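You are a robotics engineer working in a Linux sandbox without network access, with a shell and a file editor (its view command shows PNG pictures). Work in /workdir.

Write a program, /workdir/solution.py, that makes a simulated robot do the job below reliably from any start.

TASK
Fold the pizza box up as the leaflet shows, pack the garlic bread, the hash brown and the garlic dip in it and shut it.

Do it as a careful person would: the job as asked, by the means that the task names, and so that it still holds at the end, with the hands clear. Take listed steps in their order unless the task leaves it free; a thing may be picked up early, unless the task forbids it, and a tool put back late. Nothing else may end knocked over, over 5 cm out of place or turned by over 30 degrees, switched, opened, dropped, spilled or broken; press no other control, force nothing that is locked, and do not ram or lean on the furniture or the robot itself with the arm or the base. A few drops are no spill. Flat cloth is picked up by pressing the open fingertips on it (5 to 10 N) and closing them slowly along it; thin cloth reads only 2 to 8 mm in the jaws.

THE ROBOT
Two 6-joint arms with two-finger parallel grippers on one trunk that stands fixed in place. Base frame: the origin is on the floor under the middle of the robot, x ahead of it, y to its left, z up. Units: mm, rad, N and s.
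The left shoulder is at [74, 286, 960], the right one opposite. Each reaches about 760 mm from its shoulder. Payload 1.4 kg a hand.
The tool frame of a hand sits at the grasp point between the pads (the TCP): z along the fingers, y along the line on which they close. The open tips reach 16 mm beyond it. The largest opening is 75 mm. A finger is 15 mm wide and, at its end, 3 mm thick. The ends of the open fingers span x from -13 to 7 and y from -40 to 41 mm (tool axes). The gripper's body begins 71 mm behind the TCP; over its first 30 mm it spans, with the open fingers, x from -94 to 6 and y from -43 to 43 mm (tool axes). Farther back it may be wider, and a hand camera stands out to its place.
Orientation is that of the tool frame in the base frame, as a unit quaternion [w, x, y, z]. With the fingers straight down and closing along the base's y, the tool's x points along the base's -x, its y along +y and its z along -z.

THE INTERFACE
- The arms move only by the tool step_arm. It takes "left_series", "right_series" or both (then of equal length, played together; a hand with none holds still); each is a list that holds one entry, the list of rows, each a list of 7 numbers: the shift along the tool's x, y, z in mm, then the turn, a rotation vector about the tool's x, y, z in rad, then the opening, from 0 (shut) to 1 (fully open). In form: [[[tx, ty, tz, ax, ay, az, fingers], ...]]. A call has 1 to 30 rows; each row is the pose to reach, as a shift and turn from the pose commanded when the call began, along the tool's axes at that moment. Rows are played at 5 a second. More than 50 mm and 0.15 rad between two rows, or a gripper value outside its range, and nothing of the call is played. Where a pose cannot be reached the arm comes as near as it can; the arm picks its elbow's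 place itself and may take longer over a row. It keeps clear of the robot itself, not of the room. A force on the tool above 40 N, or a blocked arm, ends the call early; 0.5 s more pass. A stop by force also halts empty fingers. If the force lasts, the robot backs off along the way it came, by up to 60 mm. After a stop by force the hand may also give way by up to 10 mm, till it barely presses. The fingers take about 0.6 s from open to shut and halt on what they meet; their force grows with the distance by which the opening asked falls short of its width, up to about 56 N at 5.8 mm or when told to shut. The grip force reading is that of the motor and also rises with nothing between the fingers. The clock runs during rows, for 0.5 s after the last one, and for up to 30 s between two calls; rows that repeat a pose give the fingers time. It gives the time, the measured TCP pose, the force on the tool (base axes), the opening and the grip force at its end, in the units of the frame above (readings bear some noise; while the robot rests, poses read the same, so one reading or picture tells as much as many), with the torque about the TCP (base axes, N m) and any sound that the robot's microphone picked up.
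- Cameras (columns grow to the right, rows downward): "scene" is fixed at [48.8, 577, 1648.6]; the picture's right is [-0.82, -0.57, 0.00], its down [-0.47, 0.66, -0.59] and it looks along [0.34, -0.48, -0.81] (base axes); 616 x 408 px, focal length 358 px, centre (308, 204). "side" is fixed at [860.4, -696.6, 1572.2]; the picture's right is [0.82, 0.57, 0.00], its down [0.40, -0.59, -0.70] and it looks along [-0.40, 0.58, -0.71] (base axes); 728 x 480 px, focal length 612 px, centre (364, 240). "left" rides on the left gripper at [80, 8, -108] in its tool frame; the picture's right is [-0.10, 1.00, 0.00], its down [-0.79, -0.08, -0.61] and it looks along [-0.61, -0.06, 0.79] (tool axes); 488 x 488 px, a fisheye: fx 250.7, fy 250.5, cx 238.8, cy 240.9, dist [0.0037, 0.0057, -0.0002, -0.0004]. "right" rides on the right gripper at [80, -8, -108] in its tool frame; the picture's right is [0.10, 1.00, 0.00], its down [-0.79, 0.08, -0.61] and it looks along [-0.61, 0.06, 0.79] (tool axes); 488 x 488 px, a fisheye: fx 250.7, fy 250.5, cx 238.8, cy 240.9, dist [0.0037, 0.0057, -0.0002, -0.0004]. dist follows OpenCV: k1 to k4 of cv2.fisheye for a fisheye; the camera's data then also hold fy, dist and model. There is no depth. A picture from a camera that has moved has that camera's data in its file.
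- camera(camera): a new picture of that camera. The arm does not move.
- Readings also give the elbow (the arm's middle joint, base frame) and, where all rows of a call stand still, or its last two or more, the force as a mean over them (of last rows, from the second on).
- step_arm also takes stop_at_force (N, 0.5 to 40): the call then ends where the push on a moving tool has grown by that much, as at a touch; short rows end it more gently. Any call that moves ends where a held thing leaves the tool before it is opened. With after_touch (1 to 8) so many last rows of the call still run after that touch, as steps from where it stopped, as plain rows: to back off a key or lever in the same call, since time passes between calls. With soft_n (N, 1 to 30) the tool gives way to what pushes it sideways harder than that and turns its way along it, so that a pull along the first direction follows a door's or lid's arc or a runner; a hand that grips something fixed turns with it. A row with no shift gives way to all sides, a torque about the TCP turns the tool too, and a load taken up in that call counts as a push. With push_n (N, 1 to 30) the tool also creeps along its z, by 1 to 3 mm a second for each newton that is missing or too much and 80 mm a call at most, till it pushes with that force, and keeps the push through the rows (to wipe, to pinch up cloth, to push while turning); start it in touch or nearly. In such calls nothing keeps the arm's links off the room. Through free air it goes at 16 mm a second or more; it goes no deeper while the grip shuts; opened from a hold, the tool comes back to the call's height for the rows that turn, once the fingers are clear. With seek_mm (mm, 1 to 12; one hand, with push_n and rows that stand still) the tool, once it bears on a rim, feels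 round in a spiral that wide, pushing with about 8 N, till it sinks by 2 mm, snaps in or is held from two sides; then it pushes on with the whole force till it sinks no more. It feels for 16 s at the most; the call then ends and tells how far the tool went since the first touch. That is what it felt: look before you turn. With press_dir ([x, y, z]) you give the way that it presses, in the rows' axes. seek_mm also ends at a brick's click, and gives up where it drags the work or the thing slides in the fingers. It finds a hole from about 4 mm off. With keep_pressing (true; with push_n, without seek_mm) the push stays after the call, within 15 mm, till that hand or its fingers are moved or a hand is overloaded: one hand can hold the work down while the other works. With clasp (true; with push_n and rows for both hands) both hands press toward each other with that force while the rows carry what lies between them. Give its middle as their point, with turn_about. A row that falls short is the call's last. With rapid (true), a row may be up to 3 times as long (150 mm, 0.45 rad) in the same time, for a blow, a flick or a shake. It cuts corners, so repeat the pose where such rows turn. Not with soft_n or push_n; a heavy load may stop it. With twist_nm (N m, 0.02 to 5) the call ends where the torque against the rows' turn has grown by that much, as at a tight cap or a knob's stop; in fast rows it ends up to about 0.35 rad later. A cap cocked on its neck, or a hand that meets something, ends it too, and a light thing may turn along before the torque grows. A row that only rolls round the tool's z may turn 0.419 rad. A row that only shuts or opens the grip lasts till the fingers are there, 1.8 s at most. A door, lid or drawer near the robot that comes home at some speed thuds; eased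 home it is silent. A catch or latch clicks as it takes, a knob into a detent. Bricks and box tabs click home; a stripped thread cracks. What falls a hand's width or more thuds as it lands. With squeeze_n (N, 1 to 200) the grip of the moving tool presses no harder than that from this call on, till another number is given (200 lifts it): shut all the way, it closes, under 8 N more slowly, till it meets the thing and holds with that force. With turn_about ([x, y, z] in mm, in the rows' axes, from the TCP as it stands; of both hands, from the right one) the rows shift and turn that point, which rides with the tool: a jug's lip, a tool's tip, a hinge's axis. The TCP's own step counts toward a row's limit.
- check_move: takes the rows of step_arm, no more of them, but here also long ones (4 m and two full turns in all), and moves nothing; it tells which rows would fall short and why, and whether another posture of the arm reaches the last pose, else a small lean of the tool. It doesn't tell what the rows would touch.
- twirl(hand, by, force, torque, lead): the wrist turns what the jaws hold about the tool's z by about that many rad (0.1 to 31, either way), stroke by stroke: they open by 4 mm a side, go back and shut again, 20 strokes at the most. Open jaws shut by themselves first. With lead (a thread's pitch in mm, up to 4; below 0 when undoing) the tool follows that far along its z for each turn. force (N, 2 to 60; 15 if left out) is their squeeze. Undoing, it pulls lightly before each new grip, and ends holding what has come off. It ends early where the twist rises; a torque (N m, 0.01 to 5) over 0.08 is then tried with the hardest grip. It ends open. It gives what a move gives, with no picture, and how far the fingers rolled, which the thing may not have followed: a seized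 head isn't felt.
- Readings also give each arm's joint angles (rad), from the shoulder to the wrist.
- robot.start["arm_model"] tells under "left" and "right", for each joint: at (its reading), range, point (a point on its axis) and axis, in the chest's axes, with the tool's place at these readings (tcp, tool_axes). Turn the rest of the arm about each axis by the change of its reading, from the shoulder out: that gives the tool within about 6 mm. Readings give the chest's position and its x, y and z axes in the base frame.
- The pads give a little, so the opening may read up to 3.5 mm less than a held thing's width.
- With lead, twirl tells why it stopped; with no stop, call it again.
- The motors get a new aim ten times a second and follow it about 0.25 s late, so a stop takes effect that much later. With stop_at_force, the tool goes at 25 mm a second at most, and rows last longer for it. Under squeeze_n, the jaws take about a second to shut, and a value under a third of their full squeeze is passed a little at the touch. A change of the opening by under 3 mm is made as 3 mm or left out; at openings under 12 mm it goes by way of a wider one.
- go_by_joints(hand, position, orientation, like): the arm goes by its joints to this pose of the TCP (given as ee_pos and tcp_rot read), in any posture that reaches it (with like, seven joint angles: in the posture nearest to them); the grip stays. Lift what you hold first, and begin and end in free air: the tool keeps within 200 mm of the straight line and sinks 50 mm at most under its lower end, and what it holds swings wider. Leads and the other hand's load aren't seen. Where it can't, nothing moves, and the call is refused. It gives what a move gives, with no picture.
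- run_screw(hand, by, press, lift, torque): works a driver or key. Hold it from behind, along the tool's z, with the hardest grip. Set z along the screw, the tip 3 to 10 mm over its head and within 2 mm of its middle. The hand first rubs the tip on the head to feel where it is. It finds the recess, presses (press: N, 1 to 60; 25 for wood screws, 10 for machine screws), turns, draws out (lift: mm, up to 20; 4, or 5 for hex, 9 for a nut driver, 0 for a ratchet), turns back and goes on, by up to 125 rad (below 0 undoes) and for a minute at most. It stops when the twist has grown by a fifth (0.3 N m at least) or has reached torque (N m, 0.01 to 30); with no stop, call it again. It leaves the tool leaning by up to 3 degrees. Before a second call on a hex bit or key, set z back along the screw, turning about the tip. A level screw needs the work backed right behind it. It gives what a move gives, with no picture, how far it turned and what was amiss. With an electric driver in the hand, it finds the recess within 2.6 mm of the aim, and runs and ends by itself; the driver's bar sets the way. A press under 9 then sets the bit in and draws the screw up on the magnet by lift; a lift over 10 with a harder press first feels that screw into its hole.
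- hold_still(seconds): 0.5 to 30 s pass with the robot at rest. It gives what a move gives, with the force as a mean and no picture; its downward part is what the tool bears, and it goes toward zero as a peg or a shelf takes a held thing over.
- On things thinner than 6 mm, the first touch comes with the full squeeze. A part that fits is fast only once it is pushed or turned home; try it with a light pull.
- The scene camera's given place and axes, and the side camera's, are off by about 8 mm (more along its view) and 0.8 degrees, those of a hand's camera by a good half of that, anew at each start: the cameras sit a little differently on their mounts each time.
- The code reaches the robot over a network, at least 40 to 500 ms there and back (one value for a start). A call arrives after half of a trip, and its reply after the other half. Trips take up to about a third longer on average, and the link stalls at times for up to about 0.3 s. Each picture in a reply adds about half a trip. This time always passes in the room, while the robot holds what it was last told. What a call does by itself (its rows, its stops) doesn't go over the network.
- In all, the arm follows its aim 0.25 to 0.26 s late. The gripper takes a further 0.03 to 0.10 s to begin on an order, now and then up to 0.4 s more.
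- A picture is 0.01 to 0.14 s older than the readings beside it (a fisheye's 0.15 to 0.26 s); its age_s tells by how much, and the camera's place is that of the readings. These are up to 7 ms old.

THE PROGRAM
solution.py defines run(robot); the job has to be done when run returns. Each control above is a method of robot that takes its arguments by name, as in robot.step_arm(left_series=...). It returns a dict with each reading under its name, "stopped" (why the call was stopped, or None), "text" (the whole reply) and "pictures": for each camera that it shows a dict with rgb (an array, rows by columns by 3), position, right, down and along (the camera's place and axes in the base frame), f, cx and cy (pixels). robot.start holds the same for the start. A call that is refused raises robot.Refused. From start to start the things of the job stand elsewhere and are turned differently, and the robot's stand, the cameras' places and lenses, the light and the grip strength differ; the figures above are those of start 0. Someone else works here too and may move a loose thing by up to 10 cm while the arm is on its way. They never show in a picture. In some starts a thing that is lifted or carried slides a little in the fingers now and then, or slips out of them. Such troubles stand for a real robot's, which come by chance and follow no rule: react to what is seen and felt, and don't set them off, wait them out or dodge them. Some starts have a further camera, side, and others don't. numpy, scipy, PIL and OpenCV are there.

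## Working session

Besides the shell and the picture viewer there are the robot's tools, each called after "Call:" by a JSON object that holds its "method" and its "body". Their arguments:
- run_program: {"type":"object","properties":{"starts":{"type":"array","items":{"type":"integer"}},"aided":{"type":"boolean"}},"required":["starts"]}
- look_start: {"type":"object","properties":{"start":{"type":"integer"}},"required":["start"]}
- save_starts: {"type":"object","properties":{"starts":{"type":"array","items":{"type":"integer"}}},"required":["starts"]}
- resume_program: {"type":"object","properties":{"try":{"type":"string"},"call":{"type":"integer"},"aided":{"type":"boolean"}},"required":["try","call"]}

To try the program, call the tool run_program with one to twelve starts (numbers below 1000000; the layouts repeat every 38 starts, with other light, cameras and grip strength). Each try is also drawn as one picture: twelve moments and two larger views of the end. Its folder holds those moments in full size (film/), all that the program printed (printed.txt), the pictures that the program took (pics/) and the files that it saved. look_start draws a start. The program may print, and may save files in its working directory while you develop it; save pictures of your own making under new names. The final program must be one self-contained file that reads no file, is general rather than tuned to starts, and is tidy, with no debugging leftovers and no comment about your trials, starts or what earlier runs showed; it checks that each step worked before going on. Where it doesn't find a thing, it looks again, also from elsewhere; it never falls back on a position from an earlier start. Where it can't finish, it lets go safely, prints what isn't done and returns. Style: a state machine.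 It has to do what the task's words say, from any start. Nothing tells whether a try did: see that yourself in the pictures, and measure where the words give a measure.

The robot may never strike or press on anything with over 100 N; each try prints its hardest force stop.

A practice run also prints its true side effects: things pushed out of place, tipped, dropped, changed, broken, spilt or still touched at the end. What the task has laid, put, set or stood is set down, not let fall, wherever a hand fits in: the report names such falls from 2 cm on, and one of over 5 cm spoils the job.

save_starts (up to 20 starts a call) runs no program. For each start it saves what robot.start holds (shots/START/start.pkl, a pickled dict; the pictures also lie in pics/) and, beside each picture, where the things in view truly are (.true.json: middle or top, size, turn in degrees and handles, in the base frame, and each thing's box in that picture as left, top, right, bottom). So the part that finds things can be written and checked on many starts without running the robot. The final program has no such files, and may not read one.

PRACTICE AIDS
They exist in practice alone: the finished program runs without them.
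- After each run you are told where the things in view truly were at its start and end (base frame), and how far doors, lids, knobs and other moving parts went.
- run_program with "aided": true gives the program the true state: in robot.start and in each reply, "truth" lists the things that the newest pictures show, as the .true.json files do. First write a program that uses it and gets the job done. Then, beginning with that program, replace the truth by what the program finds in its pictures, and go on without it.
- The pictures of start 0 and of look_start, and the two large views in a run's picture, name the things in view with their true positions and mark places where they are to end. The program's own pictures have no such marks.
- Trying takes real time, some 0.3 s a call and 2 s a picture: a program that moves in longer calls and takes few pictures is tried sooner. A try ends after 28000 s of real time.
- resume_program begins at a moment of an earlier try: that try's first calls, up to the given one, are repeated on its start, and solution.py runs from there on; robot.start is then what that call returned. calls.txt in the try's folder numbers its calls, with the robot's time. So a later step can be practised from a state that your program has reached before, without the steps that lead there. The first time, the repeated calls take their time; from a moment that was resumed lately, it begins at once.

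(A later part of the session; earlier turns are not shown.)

View /workdir/view/a.png

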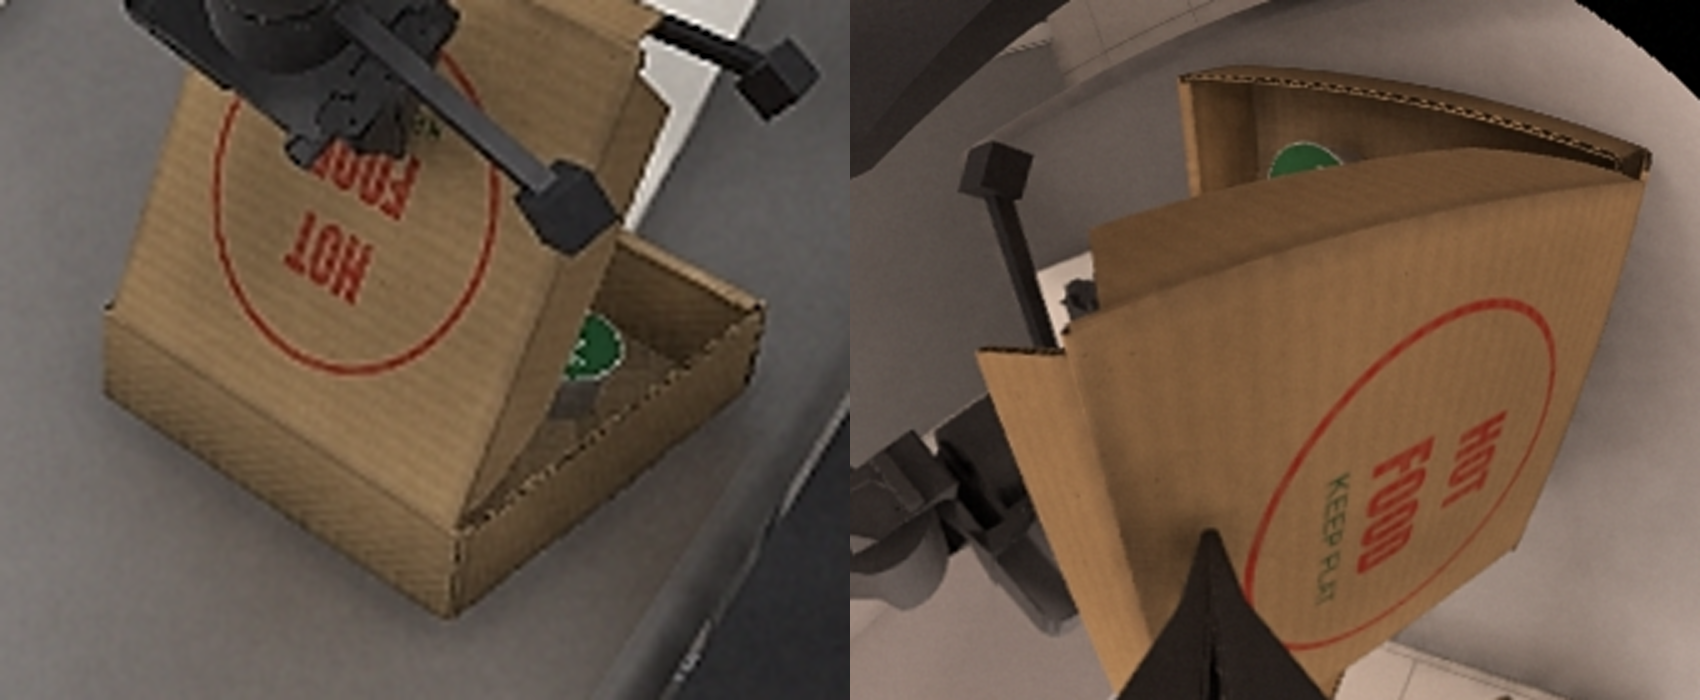

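```bash
cd /workdir && ls && wc -l src/*.py dev/x_*.py dev/rig.py dev/lib.py
```

```text
dev
pics
runs
shots
solution.py
src
start0
view
   87 src/a_geometry.py
  130 src/b_box.py
  234 src/c_vision.py
  158 src/d_arm.py
  113 src/e_belief.py
  115 src/f_robot.py
   54 src/g_space.py
  128 src/h_moves.py
   25 dev/x_common.py
  338 dev/x_new.py
   62 dev/rig.py
   24 dev/lib.py
 1468 total
```

```bash
cd /workdir && cat src/a_geometry.py src/b_box.py
```

```text
import math
import re

import cv2
import numpy as np
from scipy.linalg import block_diag
from scipy.ndimage import gaussian_filter, map_coordinates, maximum_filter1d
from scipy.optimize import least_squares
from scipy.spatial import ConvexHull
from scipy.spatial.transform import Rotation

X, Y, Z = np.eye(3)
HANDS = ('left', 'right')


# --------------------------------------------------------------------------
# Geometry (mm; poses are 4 x 4 matrices)
# --------------------------------------------------------------------------

def unit(v):
    v = np.asarray(v, float)
    return v / np.linalg.norm(v, axis=-1, keepdims=True)


def sind(degrees):
    return math.sin(math.radians(degrees))


def cosd(degrees):
    return math.cos(math.radians(degrees))


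def rotation(vector):
    return cv2.Rodrigues(np.asarray(vector, float))[0]


def rotation_vector(matrix):
    return Rotation.from_matrix(matrix).as_rotvec()


def turn(axis, degrees):
    return rotation(unit(axis) * math.radians(degrees))


def pose(position=(0, 0, 0), axes=None):
    result = np.eye(4)
    result[:3, 3] = position
    if axes is not None:
        result[:3, :3] = axes
    return result


def inverse(t):
    return pose(-t[:3, :3].T @ t[:3, 3], t[:3, :3].T)


def apply(t, points):
    return np.asarray(points, float) @ t[:3, :3].T + t[:3, 3]


def about(point, matrix):
    """The pose that turns space by `matrix` round `point`."""
    point = np.asarray(point, float)
    return pose(point - matrix @ point, matrix)


def tool_axes(along, camera_side):
    """Tool axes with the fingers pointing `along` and x (the camera) toward `camera_side`."""
    z = unit(along)
    x = unit(np.asarray(camera_side, float) - z * (z @ camera_side))
    return np.column_stack([x, np.cross(z, x), z])


def blend(a, b, share):
    """The pose that lies `share` of the way from a to b."""
    swing = rotation(rotation_vector(a[:3, :3].T @ b[:3, :3]) * share)
    return pose(a[:3, 3] + share * (b[:3, 3] - a[:3, 3]), a[:3, :3] @ swing)


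def gap(a, b):
    """Distance (mm) and angle (rad) between two poses."""
    return (np.linalg.norm(a[:3, 3] - b[:3, 3]),
            np.linalg.norm(rotation_vector(a[:3, :3].T @ b[:3, :3])))


def heading(t):
    return math.degrees(math.atan2(t[1, 0], t[0, 0]))


# --------------------------------------------------------------------------
# The box.  Its frame has the origin under the middle of the floor, u across
# the blank, v toward the lid and z up.  "-" and "+" name the sign of u.
# --------------------------------------------------------------------------

CARD = 3.0
SIDE_U, SIDE_EDGE_U, EAR_V = 101.5, 149.7, 103.2
FRONT_V, TOP_V, INNER_V, INNER_EDGE_V = -106.5, -154.5, -161.2, -207.0
BACK_V, LID_V, FLAP_V, FLAP_EDGE_V = 106.9, 154.7, 358.2, 398.5
WING_U, WING_EDGE_U = 97.2, 137.5
WALL = SIDE_EDGE_U - SIDE_U
SIGNS = {'-': -1, '+': 1}


class Panel:
    """One stiff piece of the blank: its parent, the crease to it, and its cut edges."""

    def __init__(self, parent, crease, cuts):
        self.parent = parent
        self.cuts = [np.array(cut, float) for cut in cuts]
        corners = np.vstack(self.cuts + ([crease] if crease else [])).astype(np.float32)
        self.hull = cv2.convexHull(corners)[:, 0].astype(float)
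        self.middle = self.hull.mean(0)
        along = np.roll(self.hull, -1, 0) - self.hull
        self.normals = unit(np.column_stack([along[:, 1], -along[:, 0]]))
        self.offsets = (self.normals * self.hull).sum(1)
        self.crease = None
        if crease:
            self.crease = np.array([[*end, CARD / 2] for end in crease])
            self.axis = unit(self.crease[1] - self.crease[0])
            if np.cross(self.axis, np.r_[self.middle, 0] - self.crease[0])[2] < 0:
                self.axis = -self.axis


def mirrored(points, sign):
    return [(sign * u, v) for u, v in points]


def both(points):
    return [mirrored(points, -1), mirrored(points, 1)]


def across(half, v):
    return [(-half, v), (half, v)]


def blank_panels():
    corners = [(SIDE_U, FRONT_V), (SIDE_U, -EAR_V)], [(SIDE_U, EAR_V), (SIDE_U, BACK_V)]
    tab = [(98.5, INNER_V), (96, INNER_EDGE_V), (74, INNER_EDGE_V), (72.5, -210.2),
           (40.5, -210.2), (39, INNER_EDGE_V), (0, INNER_EDGE_V)]
    panels = {
        'floor': Panel(None, None, both(corners[0]) + both(corners[1])),
        'front': Panel('floor', across(SIDE_U, FRONT_V), both([(103, FRONT_V), (103, TOP_V)])),
        'top': Panel('front', across(98.5, TOP_V), both([(98.5, TOP_V), (98.5, INNER_V)])),
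        'inner': Panel('top', across(98.5, INNER_V), both(tab)),
        'back': Panel('floor', across(SIDE_U, BACK_V), both([(103, BACK_V), (103, LID_V)])),
        'lid': Panel('back', across(WING_U, LID_V),
                     both([(WING_U, LID_V), (WING_U, 161)]) + both([(WING_U, 352), (WING_U, FLAP_V)])),
        'flap': Panel('lid', across(93, FLAP_V), both([(93, FLAP_V), (81.5, FLAP_EDGE_V), (0, FLAP_EDGE_V)])),
    }
    wing = [(WING_U, 161), (108, 165), (118, 173), (127, 185), (WING_EDGE_U, 205),
            (WING_EDGE_U, 337), (WING_U, 352)]
    for end, sign in SIGNS.items():
        panels['side' + end] = Panel('floor', mirrored([(SIDE_U, -EAR_V), (SIDE_U, EAR_V)], sign),
                                     [mirrored([(SIDE_EDGE_U, -EAR_V), (SIDE_EDGE_U, EAR_V)], sign)])
        for name, way, tip in (('front ear', -1, 162.7), ('back ear', 1, 158.3)):
            ear = [(105, way * EAR_V), (105, way * tip), (138.5, way * tip),
                   (148, way * (tip - 17)), (148, way * EAR_V)]
            panels[name + end] = Panel('side' + end, mirrored([ear[0], ear[-1]], sign), [mirrored(ear, sign)])
        panels['wing' + end] = Panel('lid', mirrored([wing[0], wing[-1]], sign), [mirrored(wing, sign)])
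    return panels


PANELS = blank_panels()
SLOTS = both([(38, -97.8), (75, -97.8), (75, -102.2), (38, -102.2), (38, -97.8)])


def panel_poses(folds):
    """For each panel, the pose that takes its flat place to its folded place."""
    poses = {}
    for name, panel in PANELS.items():
        if panel.parent is None:
            poses[name] = np.eye(4)
        else:
            poses[name] = poses[panel.parent] @ about(panel.crease[0], turn(panel.axis, folds.get(name, 0)))
    return poses


def first_hits(poses, eye, targets):
    """Where the lines from the eye to the targets meet each panel (0 eye, 1 target, inf never)."""
    hits = np.full((len(PANELS), len(targets)), np.inf)
    for row, (name, panel) in enumerate(PANELS.items()):
        back = inverse(poses[name])
        start = apply(back, eye)
        way = apply(back, targets) - start
        with np.errstate(divide='ignore', invalid='ignore'):
            for face in (0, CARD):
                share = (face - start[2]) / way[:, 2]
                spot = start[:2] + share[:, None] * way[:, :2]
                inside = (share > 0) & (spot @ panel.normals.T <= panel.offsets).all(1)
                hits[row] = np.where(inside, np.minimum(share, hits[row]), hits[row])
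    return hits


def line_marks(spacing=7.0):
    """Points along all cut edges and creases: panel, is-crease, place, direction, outward normal."""
    marks = []

    def add(name, a, b, is_crease, inside, outward=1):
        length = np.linalg.norm(b - a)
        along = (b - a) / length
        normal = np.array([along[1], -along[0]])
        normal *= outward * np.sign(normal @ (a - inside))
        count = int((length - 3) / spacing + 0.4)
        for k in range(count):
            place = a + along * (1.5 + (length - 3) * (k + 0.5) / count)
            marks.append((list(PANELS).index(name), is_crease, [*place, CARD / 2], [*along, 0], [*normal, 0]))

    for name, panel in PANELS.items():
        for cut in panel.cuts:
            for a, b in zip(cut, cut[1:]):
                add(name, a, b, False, panel.middle)
        if panel.crease is not None:
            add(name, panel.crease[0, :2], panel.crease[1, :2], True, panel.middle)
    return [np.array(column) for column in zip(*marks)]


MARK_PANEL, MARK_CREASE, MARK_PLACE, MARK_ALONG, MARK_OUT = line_marks()
```

```bash
cd /workdir && cat src/c_vision.py src/e_belief.py
```

```text
# --------------------------------------------------------------------------
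# Pictures
# --------------------------------------------------------------------------

class Picture:
    """A picture with its lens; `eye` is the camera's pose (x right, y down, z along)."""

    def __init__(self, data):
        self.rgb = np.asarray(data['rgb'], np.float32)
        axes = np.column_stack([data['right'], data['down'], data['along']])
        self.eye = pose(data['position'], Rotation.from_matrix(axes).as_matrix())
        self.focal = np.array([data['f'], data.get('fy', data['f'])])
        self.centre = np.array([data['cx'], data['cy']])
        self.dist = data['dist'] if data.get('model') == 'fisheye' else None
        smooth = gaussian_filter(self.rgb, (0.6, 0.6, 0))
        red, blue = smooth[..., 0], smooth[..., 2]
        self.warmth = (red - blue) / (red + blue + 25)
        self.light = np.log(smooth.mean(2) + 12)
        self.usable = np.zeros(self.light.shape, np.uint8)
        self.usable[4:-4, 4:-4] = 1
        if self.dist is not None:
            rows, columns = np.indices(self.usable.shape)
            self.usable[np.hypot(columns - self.centre[0], rows - self.centre[1]) > 1.06 * self.focal[0]] = 0

    def project(self, points):
        """Pixels of points given in the camera's frame."""
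        side, depth = points[..., :2], points[..., 2:]
        if self.dist is None:
            return self.centre + self.focal * side / np.maximum(depth, 1e-3)
        radius = np.linalg.norm(side, axis=-1, keepdims=True) + 1e-9
        angle = np.minimum(np.arctan2(radius, depth), 1.7)
        bent = angle * (1 + sum(k * angle ** (2 * i + 2) for i, k in enumerate(self.dist)))
        return self.centre + self.focal * side * bent / radius

    def rays(self, pixels):
        """Unit directions, in the camera's frame, of pixels."""
        side = (np.asarray(pixels, float) - self.centre) / self.focal
        bent = np.linalg.norm(side, axis=-1, keepdims=True) + 1e-9
        if self.dist is None:
            angle = np.arctan(bent)
        else:
            angle = bent
            for _ in range(5):
                angle = bent / (1 + sum(k * angle ** (2 * i + 2) for i, k in enumerate(self.dist)))
        return np.concatenate([side / bent * np.sin(angle), np.cos(angle)], -1)

    @staticmethod
    def read(layer, pixels, order=1):
        return map_coordinates(layer, [pixels[..., 1], pixels[..., 0]], order=order, mode='nearest')

    def sees(self, pixels):
        return self.read(self.usable, pixels, 0) > 0

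    def hide(self, hulls):
        """Marks convex bodies, given in the camera's frame, as covering the picture."""
        cover = np.zeros_like(self.usable)
        for hull in hulls:
            share = np.linspace(0, 1, 5)[:, None, None, None]
            lines = self.project(hull[:, None] * share + hull[None] * (1 - share)).reshape(-1, 2)
            cv2.fillConvexPoly(cover, cv2.convexHull(np.clip(lines, -2000, 2000).astype(np.int32)), 1)
        self.usable[cv2.dilate(cover, np.ones((11, 11), np.uint8)) > 0] = 0


OUTLINE, OVERLAP, SCORE = 0, 1, 2
LINE_WEIGHTS = np.array([1.0, 0.5, 0.4])


def mark_places(poses, chosen, lifts):
    frames = np.array([poses[name] for name in PANELS])[MARK_PANEL[chosen]]
    places = MARK_PLACE[chosen] + lifts[:, None] * Z
    return np.einsum('nij,nj->ni', frames[:, :3, :3], places) + frames[:, :3, 3], frames[:, :3, :3]


class Lines:
    """The box's lines as a picture should show them, from the camera pose `eye` in the box's frame.

    An OUTLINE has card on its inner side only, an OVERLAP on both, a SCORE is an unfolded crease.
    """

    def __init__(self, picture, eye, folds, panels=None):
        poses = panel_poses(folds)
        every = np.arange(len(MARK_PANEL))
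        middle, axes = mark_places(poses, every, np.zeros(len(every)))
        along = np.einsum('nij,nj->ni', axes, MARK_ALONG)
        out = np.einsum('nij,nj->ni', axes, MARK_OUT)
        sight = middle - eye[:3, 3]
        aside = unit(np.cross(along, sight))
        aside *= np.sign((aside * out).sum(1))[:, None]
        facing = -np.sign((axes[:, :, 2] * sight).sum(1))
        fold = np.array([abs(folds.get(name, 0)) for name in PANELS])[MARK_PANEL]
        score = MARK_CREASE & (fold < 20)
        lifts = CARD / 2 * np.where(score, facing, np.sign((axes[:, :, 2] * aside).sum(1)))
        places = middle + lifts[:, None] * axes[:, :, 2]
        distance = np.linalg.norm(sight, axis=1)
        hidden = first_hits(poses, eye[:3, 3], places - 1.0 * out).min(0) < 1 - 9 / distance
        backed = np.isfinite(first_hits(poses, eye[:3, 3], places + 2.0 * aside).min(0))
        narrow = np.isfinite(first_hits(poses, eye[:3, 3], places + 5.0 * aside).min(0))
        kinds = np.where(score, SCORE, np.where(backed, OVERLAP, OUTLINE))
        into = inverse(eye)
        pixels = picture.project(apply(into, places))
        tangents = picture.project(apply(into, places + along)) - pixels
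        normals = unit(tangents)[:, ::-1] * [1, -1]
        outward = picture.project(apply(into, places + aside)) - pixels
        normals *= np.sign((normals * outward).sum(1))[:, None]
        keep = (~hidden & picture.sees(pixels) & (np.linalg.norm(tangents, axis=1) > 0.15)
                & (np.abs((axes[:, :, 2] * unit(sight)).sum(1)) > 0.06) & (score | (backed == narrow)))
        if panels is not None:
            keep &= np.isin(MARK_PANEL, [list(PANELS).index(name) for name in panels])
        self.chosen, self.lifts, self.kinds = every[keep], lifts[keep], kinds[keep]
        self.places, self.pixels, self.normals = places[keep], pixels[keep], normals[keep]

    def evidence(self, picture, reach):
        """How much each line shows (0 to 1) when moved along its normal, and those shifts in pixels."""
        shifts = np.arange(-reach - 3, reach + 3.01, 0.5)
        tangents = self.normals[:, ::-1] * [1, -1]
        grid = (self.pixels[:, None, None] + shifts[None, :, None, None] * self.normals[:, None, None]
                + np.array([-2., 0, 2])[None, None, :, None] * tangents[:, None, None])
        warmth = picture.read(picture.warmth, grid).mean(2)
        light = picture.read(picture.light, grid).mean(2)
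        outline = (warmth[:, 3:-9] - warmth[:, 9:-3]) / 0.10
        overlap = np.abs(light[:, 4:-8] - light[:, 8:-4]) / 0.12
        score = (np.minimum(light[:, :-12], light[:, 12:]) - light[:, 6:-6]) / 0.04
        on_card = np.minimum(warmth[:, :-12], warmth[:, 12:]) > picture.card_warmth - 0.08
        by_card = warmth[:, :-12] > picture.card_warmth - 0.08
        kinds = self.kinds[:, None]
        value = np.where(kinds == OUTLINE, outline * by_card, np.where(kinds == OVERLAP, overlap, score) * on_card)
        value = np.maximum(value, 0) * picture.sees(grid[:, 6:-6, 1])
        return value / (1 + value), shifts[6:-6]

    def match(self, picture, reach):
        """How far along its normal each line is found, and its weight (0 if it is not)."""
        value, shifts = self.evidence(picture, reach)
        best = (value * (1 - 0.35 * (shifts / reach) ** 2)).argmax(1).clip(1, len(shifts) - 2)
        rows = np.arange(len(best))
        sharp = value / (1 - value)
        before, peak, after = (sharp[rows, best + k] for k in (-1, 0, 1))
        fine = 0.25 * (after - before) / np.maximum(2 * peak - before - after, 1e-6)
        found = (peak > 0.45) & (peak >= np.maximum(before, after))
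        return shifts[best] + fine.clip(-0.5, 0.5), found * LINE_WEIGHTS[self.kinds]


def card_warmth(picture, eye, folds):
    """The card's colour in this picture, from where the box should lie."""
    poses = panel_poses(folds)
    spots = np.vstack([apply(poses[name], np.c_[0.8 * panel.hull + 0.2 * panel.middle, np.zeros(len(panel.hull))])
                       for name, panel in PANELS.items()] +
                      [[(u, v, CARD) for u in range(-80, 81, 20) for v in range(-80, 81, 20)]])
    pixels = picture.project(apply(inverse(eye), spots))
    pixels = pixels[picture.sees(pixels)]
    return np.percentile(picture.read(picture.warmth, pixels), 70) if len(pixels) else 0.2


def shifted(eye, change, pivot):
    """The pose moved by three shifts (mm) and three turns (degrees) round the pivot."""
    return pose(change[:3]) @ about(pivot, rotation(np.radians(change[3:6]))) @ eye


def shift_between(eye, moved, pivot):
    move = moved @ inverse(eye)
    return np.r_[apply(move, pivot) - pivot, np.degrees(rotation_vector(move[:3, :3]))]


class Fit:
    """The camera's pose in the box's frame, and the `loose` folds, fitted to a picture.

    `spread` is the covariance of the guess, as `shifted` round the camera counts it.
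    `loose` maps each fold that may change to its own spread in degrees.
    """

    def __init__(self, picture, eye, spread, folds, loose, panels=None):
        self.picture, self.guess, self.given, self.names = picture, eye, folds, list(loose)
        prior = block_diag(spread, np.diag(np.square(list(loose.values()))))[:6 + len(loose), :6 + len(loose)]
        self.change, self.covariance = np.zeros(len(prior)), prior
        self.count, self.share = 0, 0.0
        for reach in (None, 5, 3, 2):
            lines = Lines(picture, *self.state(self.change), panels)
            if len(lines.pixels) < 8:
                break
            now = self.offsets(lines, self.change)
            slopes = np.array([(self.offsets(lines, self.change + 0.01 * e) - now) / 0.01
                               for e in np.eye(len(prior))]).T
            if reach is None:
                self.change = self.search(lines, slopes, prior)
            else:
                self.refine(lines, slopes, prior, reach)
        self.eye, self.folds = self.state(self.change)
        self.doubts = dict(zip(self.names, np.sqrt(np.diag(self.covariance))[6:]))

    def state(self, change):
        folds = dict(self.given)
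        for name, delta in zip(self.names, change[6:]):
            folds[name] = folds.get(name, 0) + delta
        return shifted(self.guess, change, self.guess[:3, 3]), folds

    def offsets(self, lines, change):
        eye, folds = self.state(change)
        places = mark_places(panel_poses(folds), lines.chosen, lines.lifts)[0]
        return ((self.picture.project(apply(inverse(eye), places)) - lines.pixels) * lines.normals).sum(1)

    def search(self, lines, slopes, prior):
        """Tries many changes, ever closer round those that lay most lines on the picture's."""
        root = np.linalg.cholesky(prior)
        slopes = slopes @ root
        reach = min(math.ceil(3 * np.percentile(np.linalg.norm(slopes, axis=1), 80)), 60)
        if reach <= 4:
            return self.change
        value, shifts = lines.evidence(self.picture, reach)
        value = np.maximum(value - 0.15, 0) * LINE_WEIGHTS[lines.kinds][:, None] ** 2
        value[:, [0, -1]] = 0
        chance = np.random.default_rng(0)
        tries = chance.normal(size=(6000, len(prior))) * 1.2
        for blur in reach / np.array([7, 9, 12, 16, 24, 40]):
            wide = gaussian_filter(maximum_filter1d(value, 1 + 2 * round(blur), axis=1), (0, blur + 1))
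            index = np.rint((tries @ slopes.T - shifts[0]) * 2).astype(int).clip(0, len(shifts) - 1)
            total = wide[np.arange(len(wide)), index].sum(1) - 0.15 * (tries ** 2).sum(1)
            best = tries[np.argsort(-total)[:60]]
            mixed = best[chance.integers(60, size=(3, 2500))]
            tries = np.vstack([best, mixed[0] + chance.uniform(0.1, 0.7, (2500, 1)) * (mixed[1] - mixed[2])])
        return root @ best[0]

    def refine(self, lines, slopes, prior, reach):
        found, weight = lines.match(self.picture, reach)
        stiffness, step = np.linalg.inv(prior), np.zeros(len(prior))
        for width in (reach, reach / 2, reach / 3, reach / 4, reach / 4):
            trust = weight / (1 + ((slopes @ step - found) / max(width, 0.6)) ** 2) ** 2
            information = slopes.T @ (slopes * trust[:, None]) + stiffness
            step = np.linalg.solve(information, slopes.T @ (trust * found) - stiffness @ self.change)
        self.change = self.change + step
        self.covariance = np.linalg.inv(information)
        good = (weight > 0) & (np.abs(slopes @ step - found) < 1.0)
        outline = lines.kinds == OUTLINE
        self.count, self.share = int(good.sum()), float(good[outline].sum() / max(outline.sum(), 1))


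# --------------------------------------------------------------------------
# What is known: the box's place and folds, and the errors of arms and cameras
# --------------------------------------------------------------------------

TABLE = 740.0
NO_LOAD = np.zeros(6)


def placed(x, y, yaw, tilt=0.0):
    """The box's pose on the table; with a tilt, it stands on its front edge."""
    return pose([x, y, TABLE + (CARD / 2 - FRONT_V) * sind(tilt)], turn(Z, yaw) @ turn(X, tilt))


class Belief:
    """A Kalman filter.  The table's top is the reference; all else is measured against the box on it."""

    ARM = [8, 8, 8, 1, 1, 1.5, 1, 1, 2.5, 2.5, 2.5]        # the foot's shift and tilt, the joints' offsets
    MOUNT = [5, 5, 5, 0.3, 0.3, 0.3]
    FIXED = [10, 10, 14, 0.8, 0.8, 0.8]
    SPREADS = {'box': [0, 0, 0], 'left arm': ARM, 'right arm': ARM, 'left': MOUNT, 'right': MOUNT,
               'scene': FIXED, 'side': FIXED}
    NOISE = np.diag(np.square([0.6, 0.6, 0.6, 0.12, 0.12, 0.12]))

    def __init__(self, chains):
        self.chains = chains
        ends = np.cumsum([len(spread) for spread in self.SPREADS.values()])
        self.parts = {name: slice(end - len(spread), end) for (name, spread), end in zip(self.SPREADS.items(), ends)}
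        self.state = np.zeros(ends[-1])
        self.covariance = np.diag(np.concatenate(list(self.SPREADS.values())) ** 2)
        self.folds = dict.fromkeys(list(PANELS)[1:], 0.0)
        self.tilt = 0.0

    def part(self, name, state=None):
        return (self.state if state is None else state)[self.parts[name]]

    def reset(self, name, values, covariance):
        part = self.parts[name]
        self.state[part] = values
        self.covariance[part, :] = self.covariance[:, part] = 0
        self.covariance[part, part] = covariance

    def loosen(self, name, spread):
        part = self.parts[name]
        self.covariance[part, part] += np.diag(np.square(spread, dtype=float))

    def box(self, state=None):
        return placed(*self.part('box', state), self.tilt)

    def foot(self, hand, state=None):
        errors = self.part(hand + ' arm', state)
        return shifted(np.eye(4), np.r_[errors[:5], 0], self.chains[hand].points[0])

    def joint_errors(self, hand, angles, load, state=None):
        sag = GEAR_GIVE * sum(self.chains[hand].torques(angles, load))
        return np.radians(self.part(hand + ' arm', state)[5:]) + sag

    def truly(self, hand, angles, load=NO_LOAD, state=None):
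        """The pose that takes what is read at these joint angles to where it truly is."""
        chain = self.chains[hand]
        bent = chain.forward(angles + self.joint_errors(hand, angles, load, state))
        return self.foot(hand, state) @ bent @ inverse(chain.forward(angles))

    def order(self, hand, tool, push=NO_LOAD):
        """The pose to command, so that the tool is truly at `tool` while it exerts the load `push`."""
        chain = self.chains[hand]
        angles = chain.solve([inverse(self.foot(hand)) @ tool])[0]
        give = chain.torques(angles, push)[1] / MOTOR_STIFFNESS
        return chain.forward(angles - self.joint_errors(hand, angles, -push) + give)

    def eye(self, camera, picture, angles=None, state=None):
        """Where the camera was, in the box's frame."""
        eye = remounted(picture.eye, self.part(camera, state))
        if camera in HANDS:
            eye = self.truly(camera, angles, state=state) @ eye
        return inverse(self.box(state)) @ eye

    def slopes(self, measure, names):
        slopes = np.zeros((len(measure(self.state)), len(self.state)))
        for name in names:
            for k in range(self.parts[name].start, self.parts[name].stop):
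                slopes[:, k] = (measure(self.state + 0.01 * np.eye(len(self.state))[k]) - measure(self.state)) / 0.01
        return slopes

    def fit(self, camera, picture, angles, loose, panels=None):
        """Fits the box to a picture; `accept` then takes the result over."""
        eye = self.eye(camera, picture, angles)
        slopes = self.slopes(lambda state: shift_between(eye, self.eye(camera, picture, angles, state), eye[:3, 3]),
                             ['box', camera] + [camera + ' arm'] * (camera in HANDS))
        spread = slopes @ self.covariance @ slopes.T + self.NOISE
        picture.card_warmth = card_warmth(picture, eye, self.folds)
        fit = Fit(picture, eye, spread, self.folds, loose, panels)
        fit.gain = self.covariance @ slopes.T @ np.linalg.inv(spread)
        fit.learnt = spread - fit.covariance[:6, :6]
        fit.surprise = math.sqrt(fit.change[:6] @ np.linalg.solve(spread, fit.change[:6]))
        return fit

    def accept(self, fit):
        self.state += fit.gain @ fit.change[:6]
        self.covariance -= fit.gain @ fit.learnt @ fit.gain.T
        self.covariance = (self.covariance + self.covariance.T) / 2
        self.folds = fit.folds

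    def touched(self, hand, angles, load, place, height):
        """Takes over that the point of the hand that is read to be at `place` is truly at this height."""
        def measure(state):
            return apply(self.truly(hand, angles, load, state), place)[2:]
        self.loosen(hand + ' arm', [0, 0, 0.4] + [0] * 8)
        slopes = self.slopes(measure, [hand + ' arm'])
        gain = self.covariance @ slopes.T / (slopes @ self.covariance @ slopes.T + 0.2 ** 2)
        self.state += gain @ (height - measure(self.state))
        self.covariance -= gain @ slopes @ self.covariance
```

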